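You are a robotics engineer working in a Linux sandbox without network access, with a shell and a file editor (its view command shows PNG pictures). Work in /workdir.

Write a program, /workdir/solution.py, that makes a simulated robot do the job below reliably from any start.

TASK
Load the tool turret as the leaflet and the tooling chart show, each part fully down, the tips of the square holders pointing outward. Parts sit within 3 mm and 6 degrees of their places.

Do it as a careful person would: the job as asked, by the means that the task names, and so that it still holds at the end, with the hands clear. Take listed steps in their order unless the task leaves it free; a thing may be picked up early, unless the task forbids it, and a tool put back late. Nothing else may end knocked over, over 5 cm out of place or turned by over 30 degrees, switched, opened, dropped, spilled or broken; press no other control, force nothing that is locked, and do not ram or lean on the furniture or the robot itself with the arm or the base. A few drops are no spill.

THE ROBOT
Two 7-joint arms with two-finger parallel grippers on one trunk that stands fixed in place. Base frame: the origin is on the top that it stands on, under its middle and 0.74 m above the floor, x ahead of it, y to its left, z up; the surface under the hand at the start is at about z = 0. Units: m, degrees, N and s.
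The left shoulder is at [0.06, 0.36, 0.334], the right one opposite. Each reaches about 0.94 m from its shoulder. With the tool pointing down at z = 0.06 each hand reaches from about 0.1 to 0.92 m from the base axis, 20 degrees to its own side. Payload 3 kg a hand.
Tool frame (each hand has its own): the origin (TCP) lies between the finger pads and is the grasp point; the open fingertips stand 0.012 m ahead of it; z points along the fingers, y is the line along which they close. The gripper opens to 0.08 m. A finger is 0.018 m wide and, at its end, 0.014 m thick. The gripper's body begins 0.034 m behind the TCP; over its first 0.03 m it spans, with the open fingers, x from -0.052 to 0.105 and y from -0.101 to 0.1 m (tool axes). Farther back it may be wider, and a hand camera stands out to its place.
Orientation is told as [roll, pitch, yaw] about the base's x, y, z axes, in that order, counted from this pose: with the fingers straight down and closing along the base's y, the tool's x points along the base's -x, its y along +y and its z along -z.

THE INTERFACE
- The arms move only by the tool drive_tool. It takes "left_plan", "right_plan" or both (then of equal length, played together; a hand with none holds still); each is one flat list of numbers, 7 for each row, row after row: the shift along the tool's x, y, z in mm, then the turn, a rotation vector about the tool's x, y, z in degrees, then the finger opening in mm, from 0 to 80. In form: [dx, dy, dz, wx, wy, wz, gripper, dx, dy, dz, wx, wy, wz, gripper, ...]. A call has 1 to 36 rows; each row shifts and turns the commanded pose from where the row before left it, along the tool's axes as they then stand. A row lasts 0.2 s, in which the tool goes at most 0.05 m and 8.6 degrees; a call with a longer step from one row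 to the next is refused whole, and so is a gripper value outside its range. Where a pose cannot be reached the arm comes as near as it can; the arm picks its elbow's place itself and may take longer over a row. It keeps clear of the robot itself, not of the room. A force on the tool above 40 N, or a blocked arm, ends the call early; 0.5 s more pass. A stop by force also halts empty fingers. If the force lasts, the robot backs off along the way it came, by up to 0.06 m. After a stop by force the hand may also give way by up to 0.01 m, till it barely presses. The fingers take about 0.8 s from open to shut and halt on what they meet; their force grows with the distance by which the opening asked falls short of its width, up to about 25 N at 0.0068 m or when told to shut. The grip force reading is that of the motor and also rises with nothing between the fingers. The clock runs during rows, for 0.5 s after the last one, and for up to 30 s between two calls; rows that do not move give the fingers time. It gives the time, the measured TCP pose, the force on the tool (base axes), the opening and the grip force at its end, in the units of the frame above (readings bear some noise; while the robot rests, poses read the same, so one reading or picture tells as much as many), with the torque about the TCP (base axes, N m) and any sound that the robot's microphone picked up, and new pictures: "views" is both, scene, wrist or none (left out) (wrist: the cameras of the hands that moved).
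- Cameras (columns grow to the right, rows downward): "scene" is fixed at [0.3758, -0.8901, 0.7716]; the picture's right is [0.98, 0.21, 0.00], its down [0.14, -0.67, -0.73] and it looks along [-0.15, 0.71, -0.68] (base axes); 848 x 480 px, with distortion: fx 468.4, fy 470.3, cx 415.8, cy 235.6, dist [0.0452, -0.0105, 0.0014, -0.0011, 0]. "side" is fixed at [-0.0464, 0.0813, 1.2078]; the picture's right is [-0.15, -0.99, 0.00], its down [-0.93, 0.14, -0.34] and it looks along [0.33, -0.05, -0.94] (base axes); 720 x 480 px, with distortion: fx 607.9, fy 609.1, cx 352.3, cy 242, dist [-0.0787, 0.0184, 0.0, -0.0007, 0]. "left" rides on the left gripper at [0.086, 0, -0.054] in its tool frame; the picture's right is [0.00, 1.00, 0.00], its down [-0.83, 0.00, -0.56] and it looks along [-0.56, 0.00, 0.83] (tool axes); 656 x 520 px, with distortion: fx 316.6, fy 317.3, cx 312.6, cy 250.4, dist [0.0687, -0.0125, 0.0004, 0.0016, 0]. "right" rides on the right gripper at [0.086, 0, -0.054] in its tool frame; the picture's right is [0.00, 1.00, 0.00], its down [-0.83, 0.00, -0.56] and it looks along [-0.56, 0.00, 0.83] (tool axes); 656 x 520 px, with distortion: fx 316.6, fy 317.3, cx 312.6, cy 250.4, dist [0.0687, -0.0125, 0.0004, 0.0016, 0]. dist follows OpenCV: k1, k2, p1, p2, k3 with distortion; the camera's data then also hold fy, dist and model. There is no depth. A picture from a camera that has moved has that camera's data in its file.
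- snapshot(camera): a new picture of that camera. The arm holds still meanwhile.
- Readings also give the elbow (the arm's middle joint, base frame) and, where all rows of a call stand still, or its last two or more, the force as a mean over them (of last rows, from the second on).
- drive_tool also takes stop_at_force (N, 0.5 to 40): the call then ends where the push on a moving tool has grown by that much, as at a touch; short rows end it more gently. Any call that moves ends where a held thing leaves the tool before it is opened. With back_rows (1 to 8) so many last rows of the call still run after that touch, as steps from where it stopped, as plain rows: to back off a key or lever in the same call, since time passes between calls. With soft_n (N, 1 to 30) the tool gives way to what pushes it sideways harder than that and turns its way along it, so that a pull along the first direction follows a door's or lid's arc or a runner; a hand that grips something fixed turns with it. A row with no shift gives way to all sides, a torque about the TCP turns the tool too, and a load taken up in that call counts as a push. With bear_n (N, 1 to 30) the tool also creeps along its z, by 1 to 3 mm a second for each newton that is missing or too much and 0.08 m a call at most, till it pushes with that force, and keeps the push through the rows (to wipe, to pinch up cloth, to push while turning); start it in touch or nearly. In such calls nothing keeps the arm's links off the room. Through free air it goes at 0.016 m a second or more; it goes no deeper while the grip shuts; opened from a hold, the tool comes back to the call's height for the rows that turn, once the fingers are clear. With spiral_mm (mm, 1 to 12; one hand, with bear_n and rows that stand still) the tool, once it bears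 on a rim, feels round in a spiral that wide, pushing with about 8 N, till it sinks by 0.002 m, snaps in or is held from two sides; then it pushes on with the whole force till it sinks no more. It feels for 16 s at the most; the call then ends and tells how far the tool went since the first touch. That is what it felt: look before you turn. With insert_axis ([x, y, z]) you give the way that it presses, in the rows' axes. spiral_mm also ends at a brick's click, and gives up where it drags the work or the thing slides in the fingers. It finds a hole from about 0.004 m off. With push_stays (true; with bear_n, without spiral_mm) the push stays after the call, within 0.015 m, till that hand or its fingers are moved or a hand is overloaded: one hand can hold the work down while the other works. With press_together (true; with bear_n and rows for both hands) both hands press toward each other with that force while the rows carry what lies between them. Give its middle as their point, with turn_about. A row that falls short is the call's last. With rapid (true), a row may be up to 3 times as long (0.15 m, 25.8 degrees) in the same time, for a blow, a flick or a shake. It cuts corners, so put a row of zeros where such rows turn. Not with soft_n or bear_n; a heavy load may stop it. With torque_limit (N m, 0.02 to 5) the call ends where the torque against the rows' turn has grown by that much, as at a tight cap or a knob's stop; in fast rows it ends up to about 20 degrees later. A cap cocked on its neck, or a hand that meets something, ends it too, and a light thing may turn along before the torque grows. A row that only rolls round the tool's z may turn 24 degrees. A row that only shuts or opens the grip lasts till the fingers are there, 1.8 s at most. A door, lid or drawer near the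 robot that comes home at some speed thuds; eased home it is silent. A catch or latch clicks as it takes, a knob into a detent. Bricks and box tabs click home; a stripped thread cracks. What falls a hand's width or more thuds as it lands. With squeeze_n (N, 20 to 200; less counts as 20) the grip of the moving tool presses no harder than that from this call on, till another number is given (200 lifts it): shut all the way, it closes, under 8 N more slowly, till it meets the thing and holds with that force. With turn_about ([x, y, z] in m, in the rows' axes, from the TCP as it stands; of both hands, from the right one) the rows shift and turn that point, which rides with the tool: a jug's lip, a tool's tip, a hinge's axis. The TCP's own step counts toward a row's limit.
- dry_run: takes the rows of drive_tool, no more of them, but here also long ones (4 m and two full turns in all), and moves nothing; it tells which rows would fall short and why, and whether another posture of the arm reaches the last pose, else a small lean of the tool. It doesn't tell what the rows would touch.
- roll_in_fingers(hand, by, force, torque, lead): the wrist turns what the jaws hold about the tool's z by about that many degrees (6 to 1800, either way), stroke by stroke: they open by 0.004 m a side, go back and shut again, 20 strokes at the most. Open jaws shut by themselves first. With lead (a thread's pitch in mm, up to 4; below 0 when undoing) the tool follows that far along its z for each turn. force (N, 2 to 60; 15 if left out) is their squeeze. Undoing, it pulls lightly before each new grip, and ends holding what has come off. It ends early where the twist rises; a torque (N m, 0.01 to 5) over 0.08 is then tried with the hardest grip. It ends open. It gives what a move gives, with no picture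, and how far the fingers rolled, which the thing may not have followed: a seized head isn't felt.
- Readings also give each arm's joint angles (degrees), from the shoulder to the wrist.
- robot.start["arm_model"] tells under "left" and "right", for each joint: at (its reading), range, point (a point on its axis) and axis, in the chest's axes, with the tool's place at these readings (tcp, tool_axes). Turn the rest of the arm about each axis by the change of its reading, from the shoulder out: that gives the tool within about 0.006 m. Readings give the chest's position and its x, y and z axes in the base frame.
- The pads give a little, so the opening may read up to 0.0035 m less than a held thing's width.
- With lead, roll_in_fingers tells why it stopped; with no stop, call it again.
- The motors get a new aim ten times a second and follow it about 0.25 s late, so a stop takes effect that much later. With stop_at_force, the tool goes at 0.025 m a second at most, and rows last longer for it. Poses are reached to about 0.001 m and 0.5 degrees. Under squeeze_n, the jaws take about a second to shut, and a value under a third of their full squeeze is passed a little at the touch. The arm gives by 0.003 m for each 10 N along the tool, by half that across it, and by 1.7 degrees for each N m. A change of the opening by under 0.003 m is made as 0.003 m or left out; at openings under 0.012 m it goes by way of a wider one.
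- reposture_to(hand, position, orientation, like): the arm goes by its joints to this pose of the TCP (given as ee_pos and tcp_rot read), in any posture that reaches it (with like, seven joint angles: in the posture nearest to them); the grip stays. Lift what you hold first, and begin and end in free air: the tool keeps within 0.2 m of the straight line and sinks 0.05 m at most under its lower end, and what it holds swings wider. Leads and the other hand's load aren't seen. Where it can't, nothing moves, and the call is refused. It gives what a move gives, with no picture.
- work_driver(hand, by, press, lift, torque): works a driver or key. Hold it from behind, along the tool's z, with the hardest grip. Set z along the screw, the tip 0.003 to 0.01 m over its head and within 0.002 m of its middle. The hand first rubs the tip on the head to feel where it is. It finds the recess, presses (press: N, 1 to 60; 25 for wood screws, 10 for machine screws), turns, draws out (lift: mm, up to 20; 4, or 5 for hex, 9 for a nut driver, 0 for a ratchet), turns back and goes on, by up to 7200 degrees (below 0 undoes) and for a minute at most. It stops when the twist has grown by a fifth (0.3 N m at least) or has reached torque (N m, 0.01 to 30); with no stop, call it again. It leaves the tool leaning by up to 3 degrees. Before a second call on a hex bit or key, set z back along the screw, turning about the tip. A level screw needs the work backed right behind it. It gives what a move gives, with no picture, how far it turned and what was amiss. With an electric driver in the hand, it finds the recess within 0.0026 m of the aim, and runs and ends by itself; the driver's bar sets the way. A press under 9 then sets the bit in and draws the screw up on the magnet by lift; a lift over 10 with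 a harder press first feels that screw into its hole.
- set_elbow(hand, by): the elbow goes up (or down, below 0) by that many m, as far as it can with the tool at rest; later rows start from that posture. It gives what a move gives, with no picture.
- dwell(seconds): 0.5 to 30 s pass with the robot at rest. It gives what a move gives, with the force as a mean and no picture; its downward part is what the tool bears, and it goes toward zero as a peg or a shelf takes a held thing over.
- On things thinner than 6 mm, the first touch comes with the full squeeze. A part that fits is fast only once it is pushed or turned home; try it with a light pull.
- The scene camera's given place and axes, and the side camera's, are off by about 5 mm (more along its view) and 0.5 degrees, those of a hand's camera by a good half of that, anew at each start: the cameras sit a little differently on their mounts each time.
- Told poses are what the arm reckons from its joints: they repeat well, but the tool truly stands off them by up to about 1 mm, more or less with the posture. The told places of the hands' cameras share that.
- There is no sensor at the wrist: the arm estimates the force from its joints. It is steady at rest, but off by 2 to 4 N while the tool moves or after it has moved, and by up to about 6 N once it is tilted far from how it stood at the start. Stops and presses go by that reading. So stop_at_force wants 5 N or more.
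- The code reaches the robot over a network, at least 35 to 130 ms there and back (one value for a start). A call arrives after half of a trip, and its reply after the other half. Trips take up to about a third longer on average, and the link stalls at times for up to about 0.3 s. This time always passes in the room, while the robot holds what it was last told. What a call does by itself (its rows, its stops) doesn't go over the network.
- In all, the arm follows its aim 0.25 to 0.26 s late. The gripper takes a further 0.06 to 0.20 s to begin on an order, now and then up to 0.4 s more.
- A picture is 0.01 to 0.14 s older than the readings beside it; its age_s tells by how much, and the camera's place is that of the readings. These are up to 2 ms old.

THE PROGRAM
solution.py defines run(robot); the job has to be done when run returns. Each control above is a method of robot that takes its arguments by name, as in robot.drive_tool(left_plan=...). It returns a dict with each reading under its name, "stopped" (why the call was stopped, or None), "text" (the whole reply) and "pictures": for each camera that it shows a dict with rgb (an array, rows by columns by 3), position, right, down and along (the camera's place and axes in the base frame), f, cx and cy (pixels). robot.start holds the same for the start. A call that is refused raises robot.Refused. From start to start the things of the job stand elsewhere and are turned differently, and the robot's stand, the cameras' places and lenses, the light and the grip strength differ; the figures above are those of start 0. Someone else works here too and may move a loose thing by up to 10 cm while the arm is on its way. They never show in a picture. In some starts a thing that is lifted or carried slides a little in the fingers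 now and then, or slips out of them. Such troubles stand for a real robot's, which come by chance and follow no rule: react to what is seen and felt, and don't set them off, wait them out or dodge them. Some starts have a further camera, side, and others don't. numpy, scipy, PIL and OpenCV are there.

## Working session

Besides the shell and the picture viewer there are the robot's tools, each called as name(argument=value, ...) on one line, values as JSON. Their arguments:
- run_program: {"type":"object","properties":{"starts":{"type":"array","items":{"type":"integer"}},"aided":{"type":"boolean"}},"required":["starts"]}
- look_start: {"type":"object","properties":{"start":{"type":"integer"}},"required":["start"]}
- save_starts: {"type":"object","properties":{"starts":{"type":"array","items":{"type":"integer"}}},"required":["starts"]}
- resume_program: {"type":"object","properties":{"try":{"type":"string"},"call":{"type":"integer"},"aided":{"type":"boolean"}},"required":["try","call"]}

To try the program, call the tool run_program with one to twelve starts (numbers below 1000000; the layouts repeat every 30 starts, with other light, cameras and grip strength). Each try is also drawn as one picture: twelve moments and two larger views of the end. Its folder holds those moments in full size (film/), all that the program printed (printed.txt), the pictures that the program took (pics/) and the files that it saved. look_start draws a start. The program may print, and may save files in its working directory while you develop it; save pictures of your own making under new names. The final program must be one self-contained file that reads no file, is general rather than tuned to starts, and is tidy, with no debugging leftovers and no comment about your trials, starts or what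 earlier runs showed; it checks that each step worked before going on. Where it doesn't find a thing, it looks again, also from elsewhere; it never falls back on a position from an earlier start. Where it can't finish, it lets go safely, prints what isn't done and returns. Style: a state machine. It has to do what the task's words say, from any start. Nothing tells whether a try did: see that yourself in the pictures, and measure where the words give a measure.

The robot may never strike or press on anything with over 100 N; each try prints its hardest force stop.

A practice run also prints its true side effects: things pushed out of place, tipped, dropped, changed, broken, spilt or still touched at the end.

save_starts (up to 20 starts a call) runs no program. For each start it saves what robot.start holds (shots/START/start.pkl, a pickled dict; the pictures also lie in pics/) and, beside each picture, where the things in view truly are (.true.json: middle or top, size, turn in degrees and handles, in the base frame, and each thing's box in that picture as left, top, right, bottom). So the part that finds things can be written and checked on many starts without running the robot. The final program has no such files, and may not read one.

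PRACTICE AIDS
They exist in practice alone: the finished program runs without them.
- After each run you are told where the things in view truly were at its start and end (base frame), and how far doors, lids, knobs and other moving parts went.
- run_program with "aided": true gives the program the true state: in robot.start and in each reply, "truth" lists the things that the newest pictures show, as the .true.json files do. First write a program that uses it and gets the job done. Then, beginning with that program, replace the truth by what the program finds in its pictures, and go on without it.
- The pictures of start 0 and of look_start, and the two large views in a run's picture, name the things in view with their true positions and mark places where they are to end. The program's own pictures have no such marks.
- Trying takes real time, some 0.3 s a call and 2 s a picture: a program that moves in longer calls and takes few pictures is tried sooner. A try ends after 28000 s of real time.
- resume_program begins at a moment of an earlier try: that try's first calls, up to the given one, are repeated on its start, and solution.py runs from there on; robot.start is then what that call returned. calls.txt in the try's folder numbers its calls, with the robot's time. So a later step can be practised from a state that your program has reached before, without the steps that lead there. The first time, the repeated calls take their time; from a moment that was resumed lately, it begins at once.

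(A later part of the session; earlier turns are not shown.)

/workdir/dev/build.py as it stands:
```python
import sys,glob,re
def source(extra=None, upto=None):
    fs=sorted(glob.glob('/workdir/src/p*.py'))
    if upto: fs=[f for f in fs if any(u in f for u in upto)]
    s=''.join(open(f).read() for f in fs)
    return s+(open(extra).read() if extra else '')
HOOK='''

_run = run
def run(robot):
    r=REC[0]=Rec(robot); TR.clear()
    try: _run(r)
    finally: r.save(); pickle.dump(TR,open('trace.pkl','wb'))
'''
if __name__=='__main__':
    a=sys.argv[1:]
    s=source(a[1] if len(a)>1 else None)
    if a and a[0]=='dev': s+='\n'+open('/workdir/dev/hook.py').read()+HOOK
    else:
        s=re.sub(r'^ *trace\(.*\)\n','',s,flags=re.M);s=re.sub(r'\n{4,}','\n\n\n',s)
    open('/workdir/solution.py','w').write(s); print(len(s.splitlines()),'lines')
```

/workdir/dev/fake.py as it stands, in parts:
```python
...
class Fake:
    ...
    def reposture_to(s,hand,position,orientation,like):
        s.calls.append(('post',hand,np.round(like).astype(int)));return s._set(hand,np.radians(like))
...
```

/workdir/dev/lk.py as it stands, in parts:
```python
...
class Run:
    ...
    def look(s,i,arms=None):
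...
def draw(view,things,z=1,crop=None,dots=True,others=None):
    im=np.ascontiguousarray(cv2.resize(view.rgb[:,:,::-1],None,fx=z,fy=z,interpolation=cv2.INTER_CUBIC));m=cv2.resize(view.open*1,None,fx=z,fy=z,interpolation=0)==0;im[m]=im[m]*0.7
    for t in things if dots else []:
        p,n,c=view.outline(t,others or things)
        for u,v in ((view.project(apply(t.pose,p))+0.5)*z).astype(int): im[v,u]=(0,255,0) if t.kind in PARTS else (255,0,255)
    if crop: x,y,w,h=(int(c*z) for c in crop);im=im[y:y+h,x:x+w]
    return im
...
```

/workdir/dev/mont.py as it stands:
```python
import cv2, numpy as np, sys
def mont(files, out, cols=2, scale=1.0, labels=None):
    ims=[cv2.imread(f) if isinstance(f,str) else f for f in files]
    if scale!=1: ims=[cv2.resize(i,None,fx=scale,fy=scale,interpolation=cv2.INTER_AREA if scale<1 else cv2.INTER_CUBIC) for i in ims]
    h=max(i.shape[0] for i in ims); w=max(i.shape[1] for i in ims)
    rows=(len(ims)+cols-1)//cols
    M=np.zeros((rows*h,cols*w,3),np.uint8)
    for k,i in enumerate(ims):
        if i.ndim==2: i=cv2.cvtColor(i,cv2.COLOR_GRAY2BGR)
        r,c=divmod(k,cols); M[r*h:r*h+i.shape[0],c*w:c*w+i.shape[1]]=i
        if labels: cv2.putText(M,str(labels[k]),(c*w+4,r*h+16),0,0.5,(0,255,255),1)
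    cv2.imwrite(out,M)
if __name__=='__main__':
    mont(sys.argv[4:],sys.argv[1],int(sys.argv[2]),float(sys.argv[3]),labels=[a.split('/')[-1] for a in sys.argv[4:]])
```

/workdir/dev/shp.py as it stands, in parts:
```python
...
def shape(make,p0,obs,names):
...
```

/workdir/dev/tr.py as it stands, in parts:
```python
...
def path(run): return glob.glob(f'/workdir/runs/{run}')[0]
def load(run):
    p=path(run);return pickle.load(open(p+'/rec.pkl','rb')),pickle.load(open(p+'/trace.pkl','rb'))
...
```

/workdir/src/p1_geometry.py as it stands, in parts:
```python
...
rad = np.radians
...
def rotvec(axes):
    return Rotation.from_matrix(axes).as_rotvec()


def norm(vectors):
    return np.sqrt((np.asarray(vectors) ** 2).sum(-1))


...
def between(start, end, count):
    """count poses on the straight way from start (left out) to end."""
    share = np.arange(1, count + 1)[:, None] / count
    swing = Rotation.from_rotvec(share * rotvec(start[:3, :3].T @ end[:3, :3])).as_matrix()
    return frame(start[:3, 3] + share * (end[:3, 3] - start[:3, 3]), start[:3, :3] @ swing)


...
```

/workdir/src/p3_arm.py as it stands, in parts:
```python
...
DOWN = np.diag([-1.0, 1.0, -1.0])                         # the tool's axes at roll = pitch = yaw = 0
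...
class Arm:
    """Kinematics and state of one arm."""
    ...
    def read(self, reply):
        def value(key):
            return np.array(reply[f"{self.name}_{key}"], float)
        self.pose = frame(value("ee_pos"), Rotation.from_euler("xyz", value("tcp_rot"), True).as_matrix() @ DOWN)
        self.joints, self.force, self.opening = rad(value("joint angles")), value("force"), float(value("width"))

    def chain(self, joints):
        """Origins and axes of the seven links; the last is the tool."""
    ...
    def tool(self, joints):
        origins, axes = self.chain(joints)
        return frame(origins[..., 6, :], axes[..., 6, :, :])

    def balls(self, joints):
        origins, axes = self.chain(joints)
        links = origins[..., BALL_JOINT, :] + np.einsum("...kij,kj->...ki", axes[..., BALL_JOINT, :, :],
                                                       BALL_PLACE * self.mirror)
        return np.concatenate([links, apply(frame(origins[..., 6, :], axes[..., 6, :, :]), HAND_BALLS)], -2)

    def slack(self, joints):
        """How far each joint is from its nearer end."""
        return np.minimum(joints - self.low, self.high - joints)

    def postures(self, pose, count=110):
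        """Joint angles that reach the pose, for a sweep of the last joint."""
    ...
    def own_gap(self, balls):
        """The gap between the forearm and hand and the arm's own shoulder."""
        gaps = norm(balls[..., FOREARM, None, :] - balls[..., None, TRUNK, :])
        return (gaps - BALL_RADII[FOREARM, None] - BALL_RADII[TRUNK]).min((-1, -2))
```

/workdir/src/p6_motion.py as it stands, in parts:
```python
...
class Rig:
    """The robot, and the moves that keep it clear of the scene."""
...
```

```bash
cd /workdir; export OMP_NUM_THREADS=1 OPENBLAS_NUM_THREADS=1; cat > /tmp/a.py <<'EOF'
import sys,re;sys.path.insert(0,'/workdir/dev')
from lk import *
O=pickle.load(open('/tmp/rp.pkl','rb'))
L,T=TRM.load('018_start102');arms={h:Arm(h,L[0][2]) for h in('left','right')}
for o in O:
    if o[5] is not None and 'stopped (' in o[7]:
        a=arms[o[2]];print(o[0],o[1],o[6]);print(np.degrees([o[3],o[5],o[4]]));print((o[5]-o[3])/(o[4]-o[3]))
        P=a.tool(o[5])
        for name,W in(('joint',a.tool(np.linspace(o[3],o[4],101))),('line',between(a.tool(o[3]),a.tool(o[4]),101))):
            d=norm(W[:,:3,3]-P[:3,3]);ang=np.degrees(norm(rotvec(W[:,:3,:3]@P[:3,:3].T)))
            print(name,d.argmin(),d.min().round(3),ang[d.argmin()].round(1),ang.argmin(),ang.min().round(1))
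EOF
python /tmp/a.py; grep -h "leant\|hardest" runs/0*/printed.txt | sort | uniq -c | head; python - <<'EOF'
import pickle,glob,re
for p in sorted(glob.glob('/workdir/runs/*/rec.pkl')):
    L=pickle.load(open(p,'rb'))
    for i,l in enumerate(L):
        if not isinstance(l[2],str):
            for s in l[2].get('text','').split('\n'):
                if 'leant' in s or 'touch' in s and 'stopped' not in s: print(p.split('/')[-2],i,l[0],s[:150])
EOF
```

```text
013_start5 327 1.6999999999999318
[[ 49.6   18.8   35.8  128.7   -4.    49.    34.1 ]
 [ 47.3   10.9   38.4  127.3    1.5   56.9   31.1 ]
 [ 47.21  11.07  38.56 127.36   1.4   56.82  31.09]]
[0.96 1.02 0.94 1.04 1.02 1.01 1.  ]
joint 100 0.002 0.2 51 0.1
line 100 0.002 0.2 100 0.2
016_start8 198 1.3999999999999773
[[  47.6    21.6    30.1   126.    -17.6    36.8   -48.1 ]
 [  47.     20.1    28.3   126.3   -16.3    37.3   -55.1 ]
 [  28.98    3.45   15.47  133.19   -1.34   43.5  -134.56]]
[0.03 0.08 0.12 0.04 0.08 0.07 0.08]
joint 7 0.003 0.8 9 0.3
line 7 0.009 0.7 8 0.6
018_start102 275 2.6999999999999886
[[ -5.2    0.7   35.   106.2    5.1   41.5  -29.7 ]
 [ -4.    25.6   14.3   98.     8.4   85.5   39.1 ]
 [-22.16  29.19   2.22 124.49  64.93  84.31  25.1 ]]
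[-0.07  0.87  0.63 -0.45  0.06  1.03  1.26]
joint 54 0.009 38.9 59 37.9
line 68 0.039 43.8 61 42.1
011_start0 76 drive_tool the left tool went since the first touch: [-0.0024, -0.0002, -0.0316]
011_start0 103 drive_tool the right tool went since the first touch: [-0.0008, -0.0009, -0.008]
011_start0 503 drive_tool the right tool went since the first touch: [0.0019, 0.0033, -0.0147]
011_start0 635 drive_tool the right tool went since the first touch: [0.0014, -0.0012, -0.029]
011_start0 725 drive_tool the left tool went since the first touch: [-0.0002, 0.0001, -0.0018]
011_start0 905 drive_tool the left tool went since the first touch: [0.0007, -0.0054, -0.0054]
011_start0 961 drive_tool the right tool went since the first touch: [-0.0001, -0.0004, -0.0288]
011_start0 1070 drive_tool the left tool went since the first touch: [0.0026, -0.0007, -0.001]
011_start0 1115 drive_tool the left tool went since the first touch: [0.0, -0.0061, -0.0071]
011_start0 1169 drive_tool the right tool went since the first touch: [-0.0017, -0.0011, -0.0317]
011_start2 94 drive_tool the left tool went since the first touch: [-0.0007, 0.001, -0.0291]
011_start2 120 drive_tool the left tool went since the first touch: [0.0003, 0.0009, -0.0066]
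011_start2 167 drive_tool the right tool went since the first touch: [0.0002, -0.0007, -0.017]
011_start2 387 drive_tool the left tool went since the first touch: [-0.001, 0.0024, 0.0004]
011_start2 454 drive_tool the right tool went since the first touch: [0.0059, -0.0011, -0.0151]
011_start2 475 drive_tool the right tool went since the first touch: [0.0026, 0.0021, -0.0018]
011_start2 509 drive_tool the right tool went since the first touch: [0.0009, 0.0002, -0.0254]
013_start3 71 drive_tool the left tool went since the first touch: [-0.0015, -0.0005, -0.0295]
013_start5 78 drive_tool the right tool went since the first touch: [0.0002, -0.001, -0.0292]
013_start5 148 drive_tool the right tool went since the first touch: [-0.0001, -0.0006, -0.0173]
013_start5 199 drive_tool the right tool went since the first touch: [0.0, -0.0004, -0.0003]
013_start7 94 drive_tool the left tool went since the first touch: [-0.0016, 0.0005, -0.0298]
013_start7 139 drive_tool the right tool went since the first touch: [-0.0004, -0.0011, -0.0175]
013_start7 179 drive_tool the right tool went since the first touch: [0.0, -0.0018, 0.0003]
013_start7 308 drive_tool the left tool went since the first touch: [0.0002, 0.0003, -0.0002]
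013_start9 73 drive_tool the left tool went since the first touch: [-0.0007, 0.0006, -0.0002]
013_start9 255 drive_tool the right tool went since the first touch: [-0.001, -0.0005, -0.028]
013_start9 414 drive_tool the left tool went since the first touch: [0.0016, 0.0005, -0.0278]
016_start22 158 drive_tool the left tool went since the first touch: [-0.0018, 0.0018, -0.0149]
016_start4 89 drive_tool the left tool went since the first touch: [-0.0018, 0.0005, -0.0299]
018_start100 243 drive_tool the left tool went since the first touch: [-0.0013, 0.0009, -0.012]
018_start100 331 drive_tool the right tool went since the first touch: [-0.0015, -0.0002, -0.0002]
018_start100 345 drive_tool the right tool went since the first touch: [-0.0008, -0.0016, -0.0015]
018_start100 359 drive_tool the right tool went since the first touch: [-0.0015, -0.0017, -0.0015]
018_start100 413 drive_tool the left tool went since the first touch: [-0.0005, 0.0, -0.0009]
018_start100 426 drive_tool the left tool went since the first touch: [0.001, -0.0003, -0.0007]
018_start100 439 drive_tool the left tool went since the first touch: [-0.0008, -0.0008, -0.0009]
018_start100 453 drive_tool the left tool went since the first touch: [-0.0015, 0.0007, 0.0003]
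018_start100 489 drive_tool the right tool went since the first touch: [0.0016, -0.0014, -0.0019]
018_start100 502 drive_tool the right tool went since the first touch: [0.0035, -0.001, -0.0016]
018_start100 516 drive_tool the right tool went since the first touch: [0.0025, -0.001, -0.0014]
018_start100 529 drive_tool the right tool went since the first touch: [0.0012, -0.0011, -0.0011]
018_start100 588 drive_tool the right tool went since the first touch: [-0.0008, -0.0012, -0.004]
018_start100 601 drive_tool the right tool went since the first touch: [-0.0014, -0.0018, -0.0041]
018_start100 615 drive_tool the right tool went since the first touch: [-0.0035, -0.0016, -0.0035]
018_start100 629 drive_tool the right tool went since the first touch: [-0.0012, -0.0015, -0.0034]
018_start100 666 drive_tool the right tool went since the first touch: [0.0006, -0.002, -0.0019]
018_start100 679 drive_tool the right tool went since the first touch: [0.0005, -0.0009, -0.0013]
018_start101 270 drive_tool the right tool went since the first touch: [0.001, -0.0017, -0.0335]
018_start101 863 drive_tool the right tool went since the first touch: [0.0019, -0.0029, -0.0182]
018_start102 275 reposture_to the left wrist leant on something, up to 61 N
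018_start102 277 reposture_to the left wrist leant on something, up to 15 N
018_start102 428 drive_tool the right tool went since the first touch: [-0.0011, -0.0006, -0.0286]
018_start104 242 drive_tool the left forearm leant on something, up to 5 N
018_start104 756 drive_tool the left tool went since the first touch: [-0.0013, 0.0001, -0.0103]
```

```bash
cd /workdir; export OMP_NUM_THREADS=1 OPENBLAS_NUM_THREADS=1; cat > /tmp/a.py <<'EOF'
import sys,re;sys.path.insert(0,'/workdir/dev')
from lk import *
O=pickle.load(open('/tmp/rp.pkl','rb'))
L,T=TRM.load('018_start102');arms={h:Arm(h,L[0][2]) for h in('left','right')}
G=[o for o in O if o[5] is not None and o[8]]
D=np.array([np.degrees(abs(o[5]-o[3])) for o in G]);t=np.array([o[6] for o in G])
run=np.array([o[0] for o in G]);base=1.1+D.max(1)*0.0205;res=t-base
for r in sorted(set(run)): print(r,np.histogram(res[run==r],np.arange(-0.4,1.5,0.1))[0])
for j in range(7): print(j,np.histogram(res[D.argmax(1)==j],np.arange(-0.4,1.5,0.1))[0])
print('refusals')
for o in [o for o in O if o[5] is None][::2]:
    a=arms[o[2]];Q=np.linspace(o[3],o[4],21);P=a.tool(Q)[:,:3,3]
    print(o[0],o[1],o[2][0],np.round(np.degrees(o[3])).astype(int),np.round(np.degrees(o[4])).astype(int),'gap %.3f'%a.own_gap(a.balls(Q)).min(),np.round(P[0]*100),np.round(P[-1]*100),'slack %.0f'%np.degrees(a.slack(o[4]).min()))
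EOF
python /tmp/a.py
```

```text
013_start1 [ 0  7 19  9 66 55 18  1  1  3  2  1  1  3  0  0  0  0]
013_start3 [ 3  5 10  8  4  5  3  0  0  2  2  5  3  1  0  0  0  0]
013_start5 [ 0  2  9 11 13 10  4  2  0  2  4  7  2  0  0  0  0  0]
013_start6 [  0  43 101  80  28  21   8   2   9  74  17  10   5   2   0   0   0   0]
013_start7 [3 5 6 7 5 3 0 1 0 6 6 3 0 0 1 0 0 0]
013_start9 [ 1  5 12  7  6  3  3  0  2  3  2  6  3  0  0  0  0  0]
014_start0 [ 0  4 11  2  2  0  1  0  0  0  3  0  2  0  0  0  0  0]
014_start3 [1 5 6 8 2 1 1 0 0 3 3 3 0 0 0 0 0 0]
016_start13 [1 5 3 4 6 5 2 0 0 3 8 2 0 1 0 0 0 0]
016_start22 [0 2 4 5 5 3 3 1 0 0 2 1 2 1 0 0 0 0]
016_start23 [0 1 4 3 3 4 2 0 2 1 1 2 2 0 0 0 0 0]
016_start3 [0 1 4 3 4 3 2 0 0 0 0 1 1 0 0 0 0 0]
016_start4 [ 0  4  4 11  4  8  3  0  0  1  2  4  4  2  0  0  0  0]
016_start8 [ 0  1 10 10 10  5  1  0  2  1  6  3  4  0  0  0  0  0]
018_start100 [ 1  5 26 25 12 12 11  5  9  6  6  8  2  1  1  0  0  0]
018_start101 [ 3 13 27 27 15  9  2  2  4  6 13  8  8  2  1  0  0  0]
018_start102 [ 3  7 26 30 14 16  5  1  4  6  4 12 10  2  1  1  0  0]
018_start104 [ 3 28 41 27 18 17 13  1  4  5 10 11  5  0  0  0  0  0]
0 [  0   3  36  66 143 146  67  10  10  18  42  60  45  15   3   0   0   0]
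1 [4 8 5 4 7 3 3 1 1 0 5 6 5 0 0 1 0 0]
2 [ 0 12 17  5  9  6  3  1  1 14  4  1  1  0  1  0  0  0]
3 [ 0 10 22  4  1  4  1  1  2  1  1  1  1  0  0  0  0  0]
4 [ 0  2 10  6  0  2  0  0  2  1  1  0  0  0  0  0  0  0]
5 [14 32  6  1  0  0  2  1 11  2  0  0  1  0  0  0  0  0]
6 [  1  76 227 191  57  19   6   2  10  86  38  19   1   0   0   0   0   0]
refusals
013_start7 428 r [ 15  -8  23 134   2  55 -68] [ 39  58  45  77 -16  40 -53] gap 0.191 [44. -6. 29.] [28. 40. 17.] slack 41
014_start3 92 l [ -19   15   26  120   39   73 -134] [  43   44   33   91    1   92 -148] gap 0.224 [55. 19. 23.] [ 18. -17.  15.] slack 55
016_start3 94 r [-73  80 118 158 -30 115  56] [-70  78  83 165 -64 100  53] gap 0.002 [ 19. -25.  28.] [ 19. -25.  10.] slack 9
016_start3 98 r [-69  42  92 168 -44  71  35] [-70  78  83 165 -64 100  53] gap 0.007 [ 19. -25.  10.] [ 19. -25.  10.] slack 9
016_start3 102 r [-69  42  92 168 -44  71  35] [-70  78  83 165 -64 100  53] gap 0.007 [ 19. -25.  10.] [ 19. -25.  10.] slack 9
016_start3 110 r [ 87 -13 -53 171 -14  56  10] [110 -78 -97 165 -64 100  53] gap 0.007 [ 19. -25.  10.] [ 19. -25.  10.] slack 9
016_start3 114 r [ 88 -13 -52 171 -13  56  10] [110 -78 -97 165 -64 100  53] gap 0.007 [ 19. -25.  10.] [ 19. -25.  10.] slack 9
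016_start4 149 l [  6 -78 -27 153 -14 112  53] [  1 -86 -39 171 -26 103  52] gap 0.008 [18. 46. 41.] [18. 46. 29.] slack 3
018_start101 132 l [ -33    6   24  156 -143  -21   59] [-22 -14  11 151 -72  23  23] gap 0.077 [32. 30. 12.] [53. 46. 27.] slack 23
018_start101 225 l [ 16  17  23 102 -22  68 -44] [ 47  67  43  58 -42  69 -75] gap 0.218 [58.  3. 30.] [ 33. -37.  12.] slack 32
018_start101 230 l [ 48  59  46  53 -39  80 -77] [ 47  67  43  58 -42  69 -75] gap 0.232 [ 32. -37.  24.] [ 33. -37.  12.] slack 32
018_start101 234 l [ 38  76  74  55 -70  85 -70] [ 47  62  45  57 -41  74 -76] gap 0.228 [ 32. -37.  18.] [ 33. -37.  18.] slack 37
018_start102 570 r [ 87 -48 -80 139 120 -28 -56] [ 78 -29 -58 134  82   5 -45] gap 0.169 [ 50. -37.  22.] [ 62. -24.  42.] slack 38
018_start102 573 r [104 -55 -68 123 106 -24 -87] [ 46 -44 -35 134  52  22 -50] gap 0.210 [ 62. -24.  42.] [ 56. -33.  63.] slack 40
018_start102 576 r [  84  -68  -51  114  105  -23 -112] [ 83 -43 -44 115  73   7 -90] gap 0.237 [ 61. -46.  62.] [ 59. -21.  74.] slack 40
018_start102 579 r [  82  -72  -37  110  102  -23 -129] [  83  -46  -34  112   71    7 -103] gap 0.239 [ 54. -47.  76.] [ 51. -18.  84.] slack 40
018_start102 582 r [  83  -70  -26  104  110  -23 -151] [  83  -45  -26  108   76    8 -119] gap 0.243 [ 46. -44.  86.] [ 44. -14.  91.] slack 41
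018_start102 586 r [ 116  -56  -21   91  100  -22 -178] [  71  -40  -12   84   78    5 -125] gap 0.254 [ 40. -20.  97.] [ 32. -26. 111.] slack 38
018_start102 589 r [ 123  -55  -16   87  101  -29 -191] [  89  -50  -13  102   75   -5 -147] gap 0.248 [ 35. -19.  99.] [ 31. -18. 101.] slack 28
018_start102 592 r [ 118  -52  -14   89   98  -25 -190] [  53  -42   -8  117   48   21 -102] gap 0.229 [ 31. -18. 101.] [38. -9. 86.] slack 54
018_start102 594 r [ 118  -52  -14   89   98  -25 -190] [  64  -34  -19  104   61   17 -118] gap 0.244 [ 31. -18. 101.] [ 46. -11.  91.] slack 50
018_start102 596 r [ 118  -52  -14   89   98  -25 -190] [  90  -37  -14   90   68    7 -145] gap 0.253 [ 31. -18. 101.] [ 28.  -9. 106.] slack 40
018_start102 599 r [ 139  -43  -28   72  105  -31 -198] [ 101  -41  -21   90   78   -6 -152] gap 0.254 [37. -8. 99.] [ 36. -13. 103.] slack 27
018_start102 602 r [ 131  -45  -23   76   99  -25 -196] [  95  -42  -17   93   74   -2 -150] gap 0.252 [ 36. -13. 103.] [ 33. -14. 104.] slack 31
018_start102 604 r [ 131  -45  -23   76   99  -25 -196] [  95  -42  -17   93   74   -2 -150] gap 0.252 [ 36. -13. 103.] [ 33. -14. 104.] slack 31
018_start102 606 r [ 131  -45  -23   76   99  -25 -196] [  82  -29  -18   89   73   18 -135] gap 0.254 [ 36. -13. 103.] [ 34.  -3. 101.] slack 51
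018_start102 608 r [ 131  -45  -23   76   99  -25 -196] [  46  -59  -15  117   73   18 -105] gap 0.235 [ 36. -13. 103.] [ 35. -33.  94.] slack 40
018_start102 610 r [ 131  -45  -23   76   99  -25 -196] [  95  -42  -17   93   74   -2 -150] gap 0.252 [ 36. -13. 103.] [ 33. -14. 104.] slack 31
018_start102 612 r [ 131  -45  -23   76   99  -25 -196] [  82  -30  -20   95   56   12 -136] gap 0.249 [ 36. -13. 103.] [38. -4. 98.] slack 45
018_start102 614 r [ 131  -45  -23   76   99  -25 -196] [  81  -29  -16   83   68   13 -151] gap 0.255 [ 36. -13. 103.] [ 32.  -8. 107.] slack 46
018_start102 616 r [ 131  -45  -23   76   99  -25 -196] [  99  -33  -20   85   78   -1 -160] gap 0.256 [ 36. -13. 103.] [ 33.  -8. 105.] slack 32
018_start104 475 l [  0   7 -18 154 146 -23 -59] [-22   1 -14 152  82  42 -24] gap 0.075 [27. 53. 12.] [44. 55. 15.] slack 22
018_start104 477 l [  0   7 -18 154 146 -23 -59] [ -6 -13 -10 150  73  22 -36] gap 0.075 [27. 53. 12.] [53. 49. 27.] slack 24
018_start104 479 l [  0   7 -18 154 146 -23 -59] [-23   3  -3 148  75  26 -26] gap 0.075 [27. 53. 12.] [48. 56. 15.] slack 26
018_start104 481 l [  0   7 -18 154 146 -23 -59] [-33 -12  -9 145  73  26 -36] gap 0.075 [27. 53. 12.] [46. 69. 30.] slack 29
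018_start104 483 l [  0   7 -18 154 146 -23 -59] [-44   3 -13 154  81  26 -29] gap 0.075 [27. 53. 12.] [30. 70. 12.] slack 20
018_start104 485 l [  0   7 -18 154 146 -23 -59] [ -4   0 -32 152  81  41 -22] gap 0.075 [27. 53. 12.] [44. 56. 15.] slack 22
018_start104 487 l [  0   7 -18 154 146 -23 -59] [-33 -12  -9 145  73  26 -36] gap 0.075 [27. 53. 12.] [46. 69. 30.] slack 29
```

```bash
cd /workdir; export OMP_NUM_THREADS=1 OPENBLAS_NUM_THREADS=1; cat > /tmp/a.py <<'EOF'
import sys,re;sys.path.insert(0,'/workdir/dev')
from lk import *
O=pickle.load(open('/tmp/rp.pkl','rb'))
L,T=TRM.load('018_start102');arms={h:Arm(h,L[0][2]) for h in('left','right')}
o=[o for o in O if o[0]=='018_start102' and o[1]==275][0];a=arms['left'];G=a.tool(o[4])
print(np.degrees(a.low),np.degrees(a.high))
for k in np.arange(1,3,0.15):
    q=o[3]+k*(o[5]-o[3]);P=a.tool(q);print(round(k,2),np.degrees(q).round(),P[:3,3],round(norm(P[:3,3]-G[:3,3]),3),np.degrees(norm(rotvec(P[:3,:3]@G[:3,:3].T))).round())
dev=np.array([np.degrees(abs(o[5]-o[4]).max()) for o in O if o[5] is not None]);print(np.percentile(dev,[50,90,99,99.9]))
for o in O:
    if o[5] is not None and np.degrees(abs(o[5]-o[4]).max())>12: print(o[0],o[1],o[2][0],*(np.degrees(o[k]).round().astype(int) for k in(3,4,5)),round(o[6],1))
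EOF
python /tmp/a.py
```

```text
[-164.  -99. -164.    6. -164.  -33. -209.] [164.  99. 164. 174. 164. 179. 119.]
1.0 [-4. 26. 14. 98.  8. 86. 39.] [0.6  0.23 0.23] 0.158 76.0
1.15 [-4. 29. 11. 97.  9. 92. 49.] [0.58 0.26 0.2 ] 0.116 71.0
1.3 [-4. 33.  8. 96.  9. 99. 60.] [0.56 0.28 0.18] 0.078 70.0
1.45 [ -3.  37.   5.  94.  10. 105.  70.] [0.54 0.31 0.17] 0.047 74.0
1.6 [ -3.  41.   2.  93.  10. 112.  80.] [0.51 0.33 0.15] 0.035 82.0
1.75 [ -3.  44.  -1.  92.  11. 118.  91.] [0.49 0.35 0.15] 0.048 93.0
1.9 [ -3.  48.  -4.  91.  11. 125. 101.] [0.47 0.37 0.14] 0.071 105.0
2.05 [ -3.  52.  -7.  89.  12. 132. 111.] [0.46 0.39 0.14] 0.094 119.0
2.2 [ -3.  55. -11.  88.  12. 138. 122.] [0.44 0.4  0.14] 0.114 133.0
2.35 [ -2.  59. -14.  87.  13. 145. 132.] [0.43 0.42 0.15] 0.131 148.0
2.5 [ -2.  63. -17.  86.  13. 151. 142.] [0.43 0.43 0.15] 0.145 163.0
2.65 [ -2.  67. -20.  84.  14. 158. 153.] [0.42 0.44 0.16] 0.156 178.0
2.8 [ -2.  70. -23.  83.  14. 165. 163.] [0.42 0.45 0.16] 0.164 166.0
2.95 [ -2.  74. -26.  82.  15. 171. 173.] [0.43 0.47 0.17] 0.17 151.0
[ 0.88  3.96 19.49 32.57]
013_start3 307 r [-20 -13  -7 162 -12  45 -17] [ 27   1  11 135  -7  58 -18] [ 14   1  24 135  -7  58 -18] 2.5
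013_start3 355 l [  8 -17 -16 121  26  93  54] [  5   3 -46 107  18  98  29] [ -7   3 -33 107  17  98  29] 2.3
013_start5 192 r [ 30  -1   8 143   0  38 -63] [  60   -1    7  150    0   31 -158] [  45   -1   22  150    1   31 -158] 3.0
013_start7 300 l [ 20   0 -36 150 -31  30 101] [ 16   2 -14 156  37  50  57] [ 29   2 -26 156  38  50  57] 2.3
013_start7 330 l [ 12   1   8 143   0  36   8] [ 53   1   9 142   0  37  16] [ 33   1  29 142  -1  37  16] 2.6
013_start9 457 l [-21  -9  10 153   7  51  11] [ 34   1  25 131  12  59  38] [ 16   1  44 131  11  59  38] 3.4
016_start4 57 l [ 34  -1  14 135  15  58  40] [-16   1  12 146 -70  14  37] [  7   1 -11 146 -70  13  37] 2.8
016_start4 124 r [-37  -5   3 160  10  54   7] [  4   2  15 143  -9  62 -13] [ -9   2  28 143  -9  62 -12] 2.4
016_start8 198 l [ 48  22  30 126 -18  37 -48] [  29    3   15  133   -1   43 -135] [ 47  20  28 126 -16  37 -55] 1.4
018_start100 43 r [ 35  -5   4 151  16  47  32] [ 50  -3  -6 148  -5  51  -8] [ 38  -4   6 148  -4  51  -9] 1.9
018_start100 71 l [ 29  -5   5 150  -3  35 -95] [ 15  -3  28 142  -1  56  -8] [ 30  -2  13 142  -2  56  -8] 3.0
018_start100 323 r [-28 -17  -2 140  -1  56 -63] [  29    1    6  147    0   31 -144] [  13    2   22  147   -1   31 -144] 2.7
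018_start100 337 r [  8  -2  28 147   3  34 -57] [ 27   1   8 147   0  32  36] [  8   2  28 147  -2  32  36] 3.0
018_start100 350 r [  7  -5  28 147   8  37  30] [ 26   1   9 147   0  32  36] [  6   2  29 147  -1  32  36] 1.8
018_start100 364 r [  6  -6  29 147   7  37  31] [ 26   1   9 147   0  32  36] [  6   1  29 147  -1  32  36] 1.7
018_start100 365 r [  6   1  29 147  -1  32  36] [ 26   1   9 147   0  32  36] [  6   1  29 147  -1  32  36] 1.4
018_start100 366 r [  6   1  29 147  -1  32  36] [ 26   1   9 147   0  32  36] [  6   1  29 147  -1  32  36] 1.4
018_start100 367 r [  6   1  29 147  -1  32  36] [ 26   1   9 147   0  32  36] [  6   1  29 147  -1  32  36] 1.3
018_start100 368 r [  6   1  29 147  -1  32  36] [ 26   1   9 147   0  32  36] [  6   1  29 147  -1  32  36] 1.4
018_start100 369 r [  6   1  29 147  -1  32  36] [ 28   1   8 147   0  32 -24] [  5   2  30 147  -1  32 -24] 2.3
018_start100 370 r [  5   2  30 147  -1  32 -24] [ 28   1   8 147   0  32 -24] [  5   2  30 147  -1  32 -23] 1.5
018_start100 371 r [  5   2  30 147  -1  32 -23] [ 28   1   8 147   0  32 -24] [  5   2  30 147  -1  32 -23] 1.4
018_start100 372 r [  5   2  30 147  -1  32 -23] [ 28   1   8 147   0  32 -24] [  5   2  30 147  -1  32 -23] 1.4
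018_start100 373 r [  5   2  30 147  -1  32 -23] [ 28   1   8 147   0  32 -24] [  5   2  30 147  -1  32 -23] 1.5
018_start100 374 r [  5   2  30 147  -1  32 -23] [ 29   1   7 147   0  32 -84] [  5   1  30 147  -1  32 -83] 2.3
018_start100 375 r [  5   1  30 147  -1  32 -83] [ 29   1   7 147   0  32 -84] [  5   1  30 147  -1  32 -83] 1.5
018_start100 376 r [  5   1  30 147  -1  32 -83] [ 29   1   7 147   0  32 -84] [  5   1  30 147  -1  32 -83] 1.5
018_start100 377 r [  5   1  30 147  -1  32 -83] [ 29   1   7 147   0  32 -84] [  5   1  30 147  -1  32 -83] 1.5
018_start100 378 r [  5   1  30 147  -1  32 -83] [ 29   1   7 147   0  32 -84] [  5   1  30 147  -1  32 -83] 1.5
018_start100 521 r [  14   -4   21  146    3   38 -149] [  29    1    7  147    0   32 -144] [  14    1   21  148    0   31 -145] 1.5
018_start100 535 r [  -9   -3    5  151    2   32 -135] [ -45   -2   -1  157    1   26 -121] [ -30   -3  -16  157   -1   26 -120] 1.7
018_start100 658 r [  -6   -5    4  146   -1   40 -128] [  29    1    6  147    0   31 -144] [  14    2   21  147   -1   32 -144] 1.8
018_start100 671 r [  10   -5   25  148    7   36 -151] [  29    1    7  147    0   31 -144] [  10    1   26  148   -1   31 -144] 1.5
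018_start100 684 r [   7   -5   29  147    6   36 -150] [  29    1    6  147    0   31 -144] [   6    1   29  147   -1   32 -144] 1.7
018_start100 685 r [   6    1   29  147   -1   32 -144] [  29    1    6  147    0   31 -144] [   6    1   29  147   -1   32 -144] 1.4
018_start100 686 r [   6    1   29  147   -1   32 -144] [  29    1    6  147    0   31 -144] [   6    1   29  147   -1   32 -144] 1.5
018_start100 687 r [   6    1   29  147   -1   32 -144] [  29    1    6  147    0   31 -144] [   6    1   29  147   -1   32 -144] 1.4
018_start100 688 r [   6    1   29  147   -1   32 -144] [  29    1    6  147    0   31 -144] [   6    1   29  147   -1   32 -144] 1.5
018_start100 690 r [  8   1  28 147  -1  32 -88] [ 23   1  12 147   0  32 -32] [  9   1  26 147  -1  32 -32] 2.1
018_start100 691 r [  9   1  26 147  -1  32 -32] [ 31   1   4 147   0  32  24] [ 10   2  25 147  -2  31  25] 2.1
018_start100 692 r [ 10   2  25 147  -2  31  25] [ 39   1  -4 147   0  32  80] [ 12   2  24 147  -1  31  81] 2.1
018_start100 693 r [ 12   2  24 147  -1  31  81] [ 39   1  -4 147   0  32  80] [ 12   2  24 147  -1  31  81] 1.6
018_start100 694 r [ 12   2  24 147  -1  31  81] [ 39   1  -4 147   0  32  80] [ 12   2  24 147  -1  31  81] 1.6
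018_start100 695 r [ 12   2  24 147  -1  31  81] [ 39   1  -4 147   0  32  80] [ 12   2  24 147  -1  31  81] 1.6
018_start100 696 r [ 12   2  24 147  -1  31  81] [ 33   1   2 147   0  31  13] [ 11   2  24 147  -1  31  14] 2.5
018_start100 830 r [ 50   0 -12 142 -19  45 -50] [-12   1  -3 150   0  45  -1] [ 21   1 -35 150   0  45  -1] 2.6
018_start100 831 r [ 21   1 -35 150   0  45  -1] [-12   1  -3 150   0  45  -1] [ 21   1 -35 150   0  45  -1] 1.7
018_start100 832 r [ 21   1 -35 150   0  45  -1] [-12   1  -3 150   0  45  -1] [ 21   1 -35 150   0  45  -1] 1.7
018_start100 833 r [ 21   1 -35 150   0  45  -1] [-12   1  -3 150   0  45  -1] [ 21   1 -35 150   0  45  -1] 1.8
018_start100 834 r [ 21   1 -35 150   0  45  -1] [-12   1  -3 150   0  45  -1] [ 21   1 -35 150   0  45  -1] 1.7
018_start102 275 l [ -5   1  35 106   5  42 -30] [-22  29   2 124  65  84  25] [-4 26 14 98  8 86 39] 2.7
018_start104 504 l [-11   7 -42 151  20  99   4] [-27  -2 -24 158  18  84 -83] [-13  -2 -38 159  18  83 -82] 2.7
018_start104 854 r [ 38   2  11 141  -1  37 -84] [  4   0   3 149  -1  54 -42] [ 16   0  -9 149  -1  54 -42] 1.7
018_start104 912 l [-22  -3   7 140   1  42 -13] [-11   3 -11 141  -3  36 -95] [-24   2   2 141  -4  36 -95] 2.9
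018_start104 1108 l [ 22  -6  22 144  -2  41  62] [ 52   3  29 147  -2  30  87] [ 39   3  41 147  -4  31  88] 1.7
```

```bash
cd /workdir; export OMP_NUM_THREADS=1 OPENBLAS_NUM_THREADS=1; cat > /tmp/a.py <<'EOF'
import sys,re;sys.path.insert(0,'/workdir/dev')
from lk import *
O=pickle.load(open('/tmp/rp.pkl','rb'))
L,T=TRM.load('018_start102');arms={h:Arm(h,L[0][2]) for h in('left','right')}
o=[o for o in O if o[0]=='018_start102' and o[1]==275][0];a=arms['left'];G=a.tool(o[4]);P=a.tool(o[5])
rows=[]
for q in a.postures(G,200):
    W=a.tool(np.linspace(o[3],q,101));d=norm(W[:,:3,3]-P[:3,3]);ang=np.degrees(norm(rotvec(W[:,:3,:3]@P[:3,:3].T)));k=(d*300+ang).argmin()
    rows.append((d[k]*300+ang[k],k,d[k].round(3),ang[k].round(),np.degrees(q).round()))
for r in sorted(rows,key=lambda r:r[0])[:6]: print(*r[1:])
for W in a.tool(np.linspace(o[3],o[4],11)): print(W[:3,3],Rotation.from_matrix(W[:3,:3]@DOWN).as_euler('xyz',True))
print(L[275][1])
EOF
python /tmp/a.py; sed -n 270,282p runs/018_start102/calls.txt | cut -c1-250
```

```text
54 0.001 39.0 [-10.  30. -10. 124.  69.  89.  23.]
55 0.009 39.0 [-22.  29.   2. 124.  65.  84.  25.]
53 0.014 38.0 [  3.  32. -24. 124.  73.  95.  22.]
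55 0.015 39.0 [-32.  30.  12. 125.  62.  80.  27.]
55 0.02 39.0 [-41.  31.  21. 125.  59.  77.  28.]
55 0.025 39.0 [-48.  33.  29. 126.  56.  74.  30.]
[0.63 0.03 0.49] [ 11.92 -29.97 -59.72]
[0.64 0.08 0.43] [ -2.42 -25.48 -41.95]
[0.65 0.12 0.38] [-13.96 -17.68 -26.5 ]
[0.64 0.16 0.33] [-22.59  -7.6  -13.43]
[0.63 0.2  0.28] [-28.72   3.9   -2.15]
[0.62 0.23 0.25] [-32.79  16.2    8.04]
[0.6  0.25 0.21] [-35.02  28.9   17.86]
[0.58 0.28 0.19] [-35.25  41.65  28.13]
[0.57 0.3  0.16] [-32.59  54.12  40.25]
[0.55 0.32 0.15] [-24.1   65.78  57.52]
[0.54 0.34 0.13] [ 0. 75. 90.]
{'hand': 'left', 'position': [0.5391543417139598, 0.3418640034840962, 0.13179166507350454], 'orientation': [1.3850643885541562e-05, 74.99999177401676, 89.99998814158782], 'like': [-22.155321297591165, 29.193037251104496, 2.2174097140843587, 124.49393245350505, 64.93420657264303, 84.3082305723164, 25.097756116915473]}
270 470.8 s snapshot
271 472.4 s reposture_to
272 473.8 s reposture_to
273 475.7 s reposture_to
274 478.6 s reposture_to
275 481.3 s reposture_to
276 481.4 s snapshot
277 483.6 s reposture_to
278 483.7 s snapshot
279 484.6 s drive_tool
280 488.0 s drive_tool
281 488.0 s snapshot
282 488.9 s drive_tool
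```

```bash
cd /workdir; export OMP_NUM_THREADS=1 OPENBLAS_NUM_THREADS=1; ls runs/018_start102 runs/018_start102/film; ls runs/018_start102/pics | head -8; cat > /tmp/a.py <<'EOF'
import sys,re;sys.path.insert(0,'/workdir/dev')
from lk import *
r=Run('018_start102');v,sc,arm=r.look(276)
q0=rad(r.L[274][2]['left_joint angles']);q1=rad(r.L[275][1]['like'])
print(sc.bench.kind.vertices.max(0))
for s in np.linspace(0,1,11): print(round(s,1),arm.chain(q0+s*(q1-q0))[0][[3,4,6]].ravel())
print(arm.chain(arm.joints)[0][[3,4,6]].ravel())
ims=[draw(v,[],dots=False)]+[cv2.imread(f) for f in sorted(glob.glob(r.p+'/pics/000_s*.png'))]
mont([cv2.resize(i,(656,int(656*i.shape[0]/i.shape[1]))) for i in ims],'/workdir/view/a.png',3)
EOF
python /tmp/a.py
```

```text
runs/018_start102:
calls.txt
film
film.png
pics
printed.txt
rec.pkl
solution.py
trace.pkl

runs/018_start102/film:
00_0s.png
01_37s.png
02_123s.png
03_176s.png
04_294s.png
05_411s.png
06_628s.png
07_873s.png
08_1077s.png
09_1257s.png
10_1548s.png
11_1724s.png
000_left.json
000_left.png
000_right.json
000_right.png
000_scene.json
000_scene.png
000_side.json
000_side.png
[0.77 0.48 0.  ]
0.0 [0.14 0.32 0.65 0.48 0.12 0.62 0.63 0.03 0.49]
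0.1 [0.15 0.33 0.65 0.51 0.16 0.58 0.64 0.08 0.43]
0.2 [0.17 0.34 0.64 0.53 0.2  0.55 0.65 0.12 0.38]
0.3 [0.19 0.35 0.63 0.55 0.25 0.51 0.64 0.16 0.33]
0.4 [0.2  0.36 0.63 0.56 0.29 0.48 0.63 0.2  0.28]
0.5 [0.22 0.37 0.62 0.57 0.33 0.44 0.62 0.23 0.25]
0.6 [0.23 0.38 0.61 0.56 0.37 0.4  0.6  0.25 0.21]
0.7 [0.24 0.4  0.6  0.56 0.41 0.37 0.58 0.28 0.19]
0.8 [0.25 0.41 0.59 0.54 0.45 0.33 0.57 0.3  0.16]
0.9 [0.26 0.43 0.58 0.53 0.49 0.29 0.55 0.32 0.15]
1.0 [0.27 0.44 0.57 0.5  0.52 0.26 0.54 0.34 0.13]
[0.27 0.35 0.58 0.63 0.28 0.45 0.6  0.23 0.23]
```

View /workdir/view/a.png

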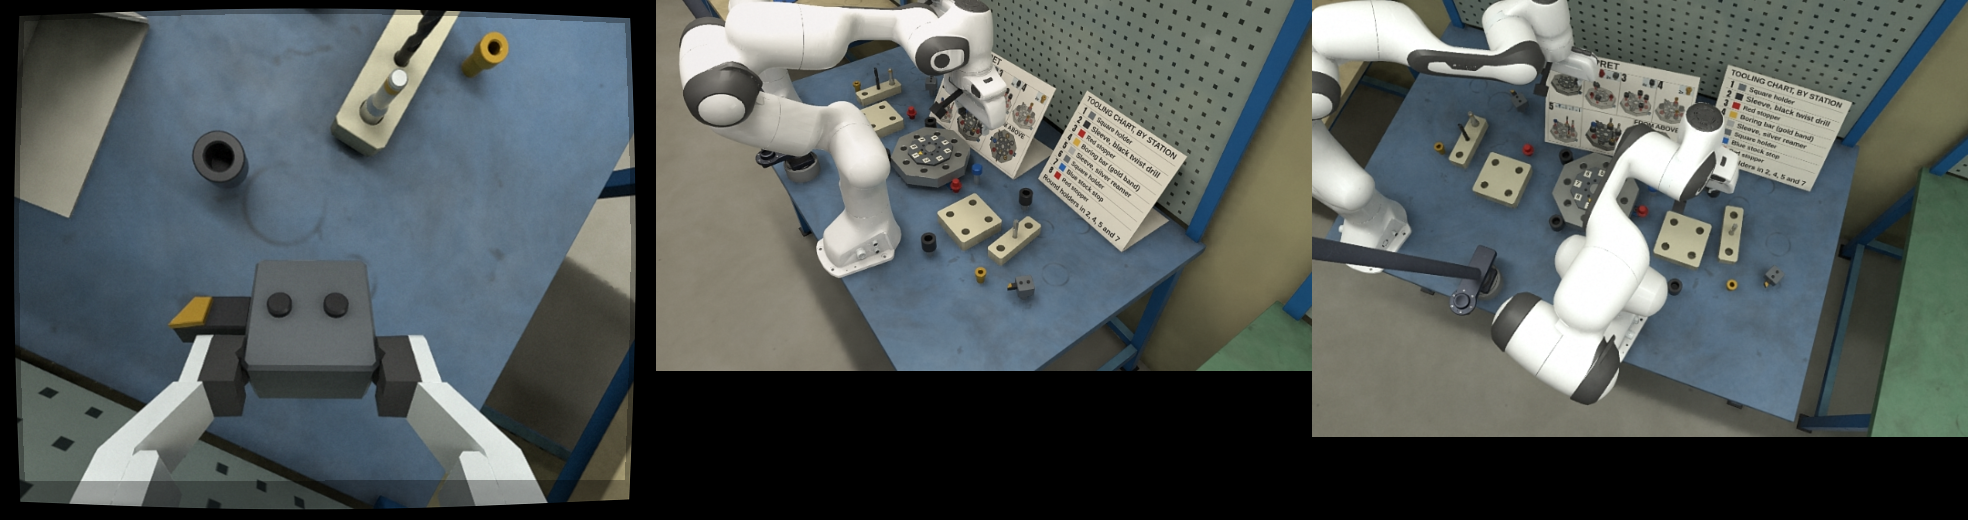

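```bash
cd /workdir; export OMP_NUM_THREADS=1 OPENBLAS_NUM_THREADS=1; cat > /tmp/a.py <<'EOF'
import sys,re;sys.path.insert(0,'/workdir/dev')
from lk import *
from scipy.optimize import least_squares
O=pickle.load(open('/tmp/rp.pkl','rb'))
L,T=TRM.load('018_start102');arms={h:Arm(h,L[0][2]) for h in('left','right')}
G=[o for o in O if o[5] is not None and o[8] and 'stopped (' not in o[7]]
t=np.array([o[6] for o in G]);runs=sorted({o[0] for o in G});ri=np.array([runs.index(o[0]) for o in G])
D=np.array([np.degrees(abs(o[4]-o[3])) for o in G]);W=np.array([arms[o[2]].tool(np.linspace(o[3],o[4],13)) for o in G])
dp=norm(np.diff(W[...,:3,3],axis=1));da=np.degrees(norm(rotvec((np.swapaxes(W[:,:-1,:3,:3],-1,-2)@W[:,1:,:3,:3]).reshape(-1,3,3)))).reshape(len(G),-1)
def model(p):
    x=np.max([D.max(1)*p[0],dp.max(1)*12*p[1],da.max(1)*12*p[2]],0);return p[3]+x+p[4]*np.sqrt(x)+p[5:][ri]
def res(p):
    r=t-model(p);return np.r_[np.where(r>0.3,r-0.6,r),p[5:]*0.1]
p=least_squares(res,np.r_[0.018,2,0.01,0.8,0.3,np.zeros(len(runs))],loss='soft_l1',f_scale=0.05).x;print(p[:5]*1000);r=t-model(p)
print(np.histogram(r,np.arange(-0.5,1.5,0.05))[0])
up=r>0.3;dev=np.array([np.degrees(abs(o[5]-o[4]).max()) for o in G]);pe=np.array([norm(arms[o[2]].tool(o[5])[:3,3]-arms[o[2]].tool(o[4])[:3,3]) for o in G])
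for n,x in(('dev',dev),('pe',pe*1000),('Dmax',D.max(1)),('len',dp.sum(1)),('ang',da.sum(1)),('z',W[:,-1,2,3])): print(n,np.percentile(x[up],[5,50,95]),np.percentile(x[~up],[5,50,95]))
print('largest rotations',np.sort(da.sum(1))[-12:])
for k in np.argsort(-r)[:6]: o=G[k];print(o[0],o[1],round(r[k],2),np.degrees(o[3]).round(),np.degrees(o[4]-o[3]).round(),da[k].sum().round())
o=[o for o in O if o[0]=='018_start102' and o[1]==275][0];W=arms['left'].tool(np.linspace(o[3],o[4],13));print(np.degrees(norm(rotvec(np.swapaxes(W[:-1,:3,:3],-1,-2)@W[1:,:3,:3]))).sum(),norm(np.diff(W[:,:3,3],axis=0)).sum())
EOF
python /tmp/a.py
```

```text
[  21.29 2366.95    9.42  829.22  108.91]
[  1   2   9  19  16  49  31 107 187 252 223 136  77  57  43  35  20  14  22  32  22  80  43  51  42  39  32   8   9   3   3   0   1   1   0   0   0   0   0]
dev [0.2  0.9  4.05] [0.2  0.89 6.91]
pe [0.27 0.89 1.83] [0.26 0.71 1.37]
Dmax [14.15 36.94 67.93] [10.21 52.26 84.73]
len [0.12 0.36 0.54] [0.05 0.31 0.54]
ang [  0.49  51.83 111.72] [  0.33  50.1  123.26]
z [0.12 0.31 0.42] [0.12 0.28 0.42]
largest rotations [146.22 146.38 146.67 147.52 148.92 157.   159.47 172.31 182.53 183.43 183.89 185.87]
018_start101 668 1.18 [-64. -30.  -0. 135.   0.  75. -13.] [ 66.  17.   4.  20. -16. -26. -29.] 111.0
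018_start100 145 1.1 [  5.   1.  -4. 118.  -7.  69. -15.] [-70. -31.   4.  17.   7.   6.   2.] 71.0
016_start4 230 1.05 [-65. -30.   0. 135.   0.  75. -13.] [ 56.  14.   7. -12.   3.   4.  18.] 44.0
018_start101 246 1.04 [-11. -33.  -3. 146.  -1.  67. -12.] [-54.   3.   3. -11.   1.   8.  -1.] 51.0
018_start104 1149 1.0 [-11. -28.  10. 145.   5.  62. -68.] [-54.  -2. -10. -10.  -5.  14.  55.] 116.0
018_start102 619 0.97 [ 121.  -41.  -29.   87.   88.  -13. -186.] [-55.  16.  10.  11. -29.  25.  52.] 28.0
166.54160917868677 0.49902291016347705
```

```bash
cd /workdir; cat > dev/x_rp.py <<'EOF'

def run(robot):
    rig = Rig(robot); arm = rig.arms[0]
    q0 = rad([-5.2, 0.7, 35, 106.2, 5.1, 41.5, -29.7]); q1 = rad([-22.16, 29.19, 2.22, 124.49, 64.93, 84.31, 25.1])
    clock = [0]
    def go(q, tag):
        pose = arm.tool(q); a = Rotation.from_matrix(pose[:3, :3] @ DOWN).as_euler("xyz", True)
        try: r = robot.reposture_to(hand="left", position=pose[:3, 3].tolist(), orientation=a.tolist(), like=np.degrees(q).tolist())
        except robot.Refused as e: print(tag, "refused", e); return
        arm.read(r); print(tag, "t %.1f" % (r["clock"] - clock[0]), np.degrees(arm.joints - q).round(1), r["stopped"], [l for l in r["text"].split("\n") if "leant" in l]); clock[0] = r["clock"]
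    off = rad([70, 0, 0, 0, 0, 0, 0]) * -1
    go(rad([-5, -25, 10, 120, 0, 60, -20]), "up")
    for k in range(2):
        go(q0 + off, "A start"); go(q1 + off, "A full")
    go(q0 + off, "A back")
    for s in (0.5, 1): go(q0 + off + s * (q1 - q0), "A half")
    go(q0 + off, "A back")
    go(q0, "B start")
    for s in (0.5, 1, 0.5, 0): go(q0 + s * (q1 - q0), "B half")
    go(q1, "C full")
    go(q1, "C again")
EOF
python dev/build.py final dev/x_rp.py; python - <<'EOF'
import sys;sys.path.insert(0,'/workdir/dev')
from lk import *
L,T=TRM.load('018_start102');a=Arm('left',L[0][2])
q1 = rad([-22.16-70, 29.19, 2.22, 124.49, 64.93, 84.31, 25.1]);print(a.tool(q1)[:3,3], L[0][2]['left_joint angles'])
EOF
```

```text
2022 lines
[0.24 0.8  0.13] [8.3, 10.7, 40.4, 103.3, -7.4, 68.6, 50.9]
```

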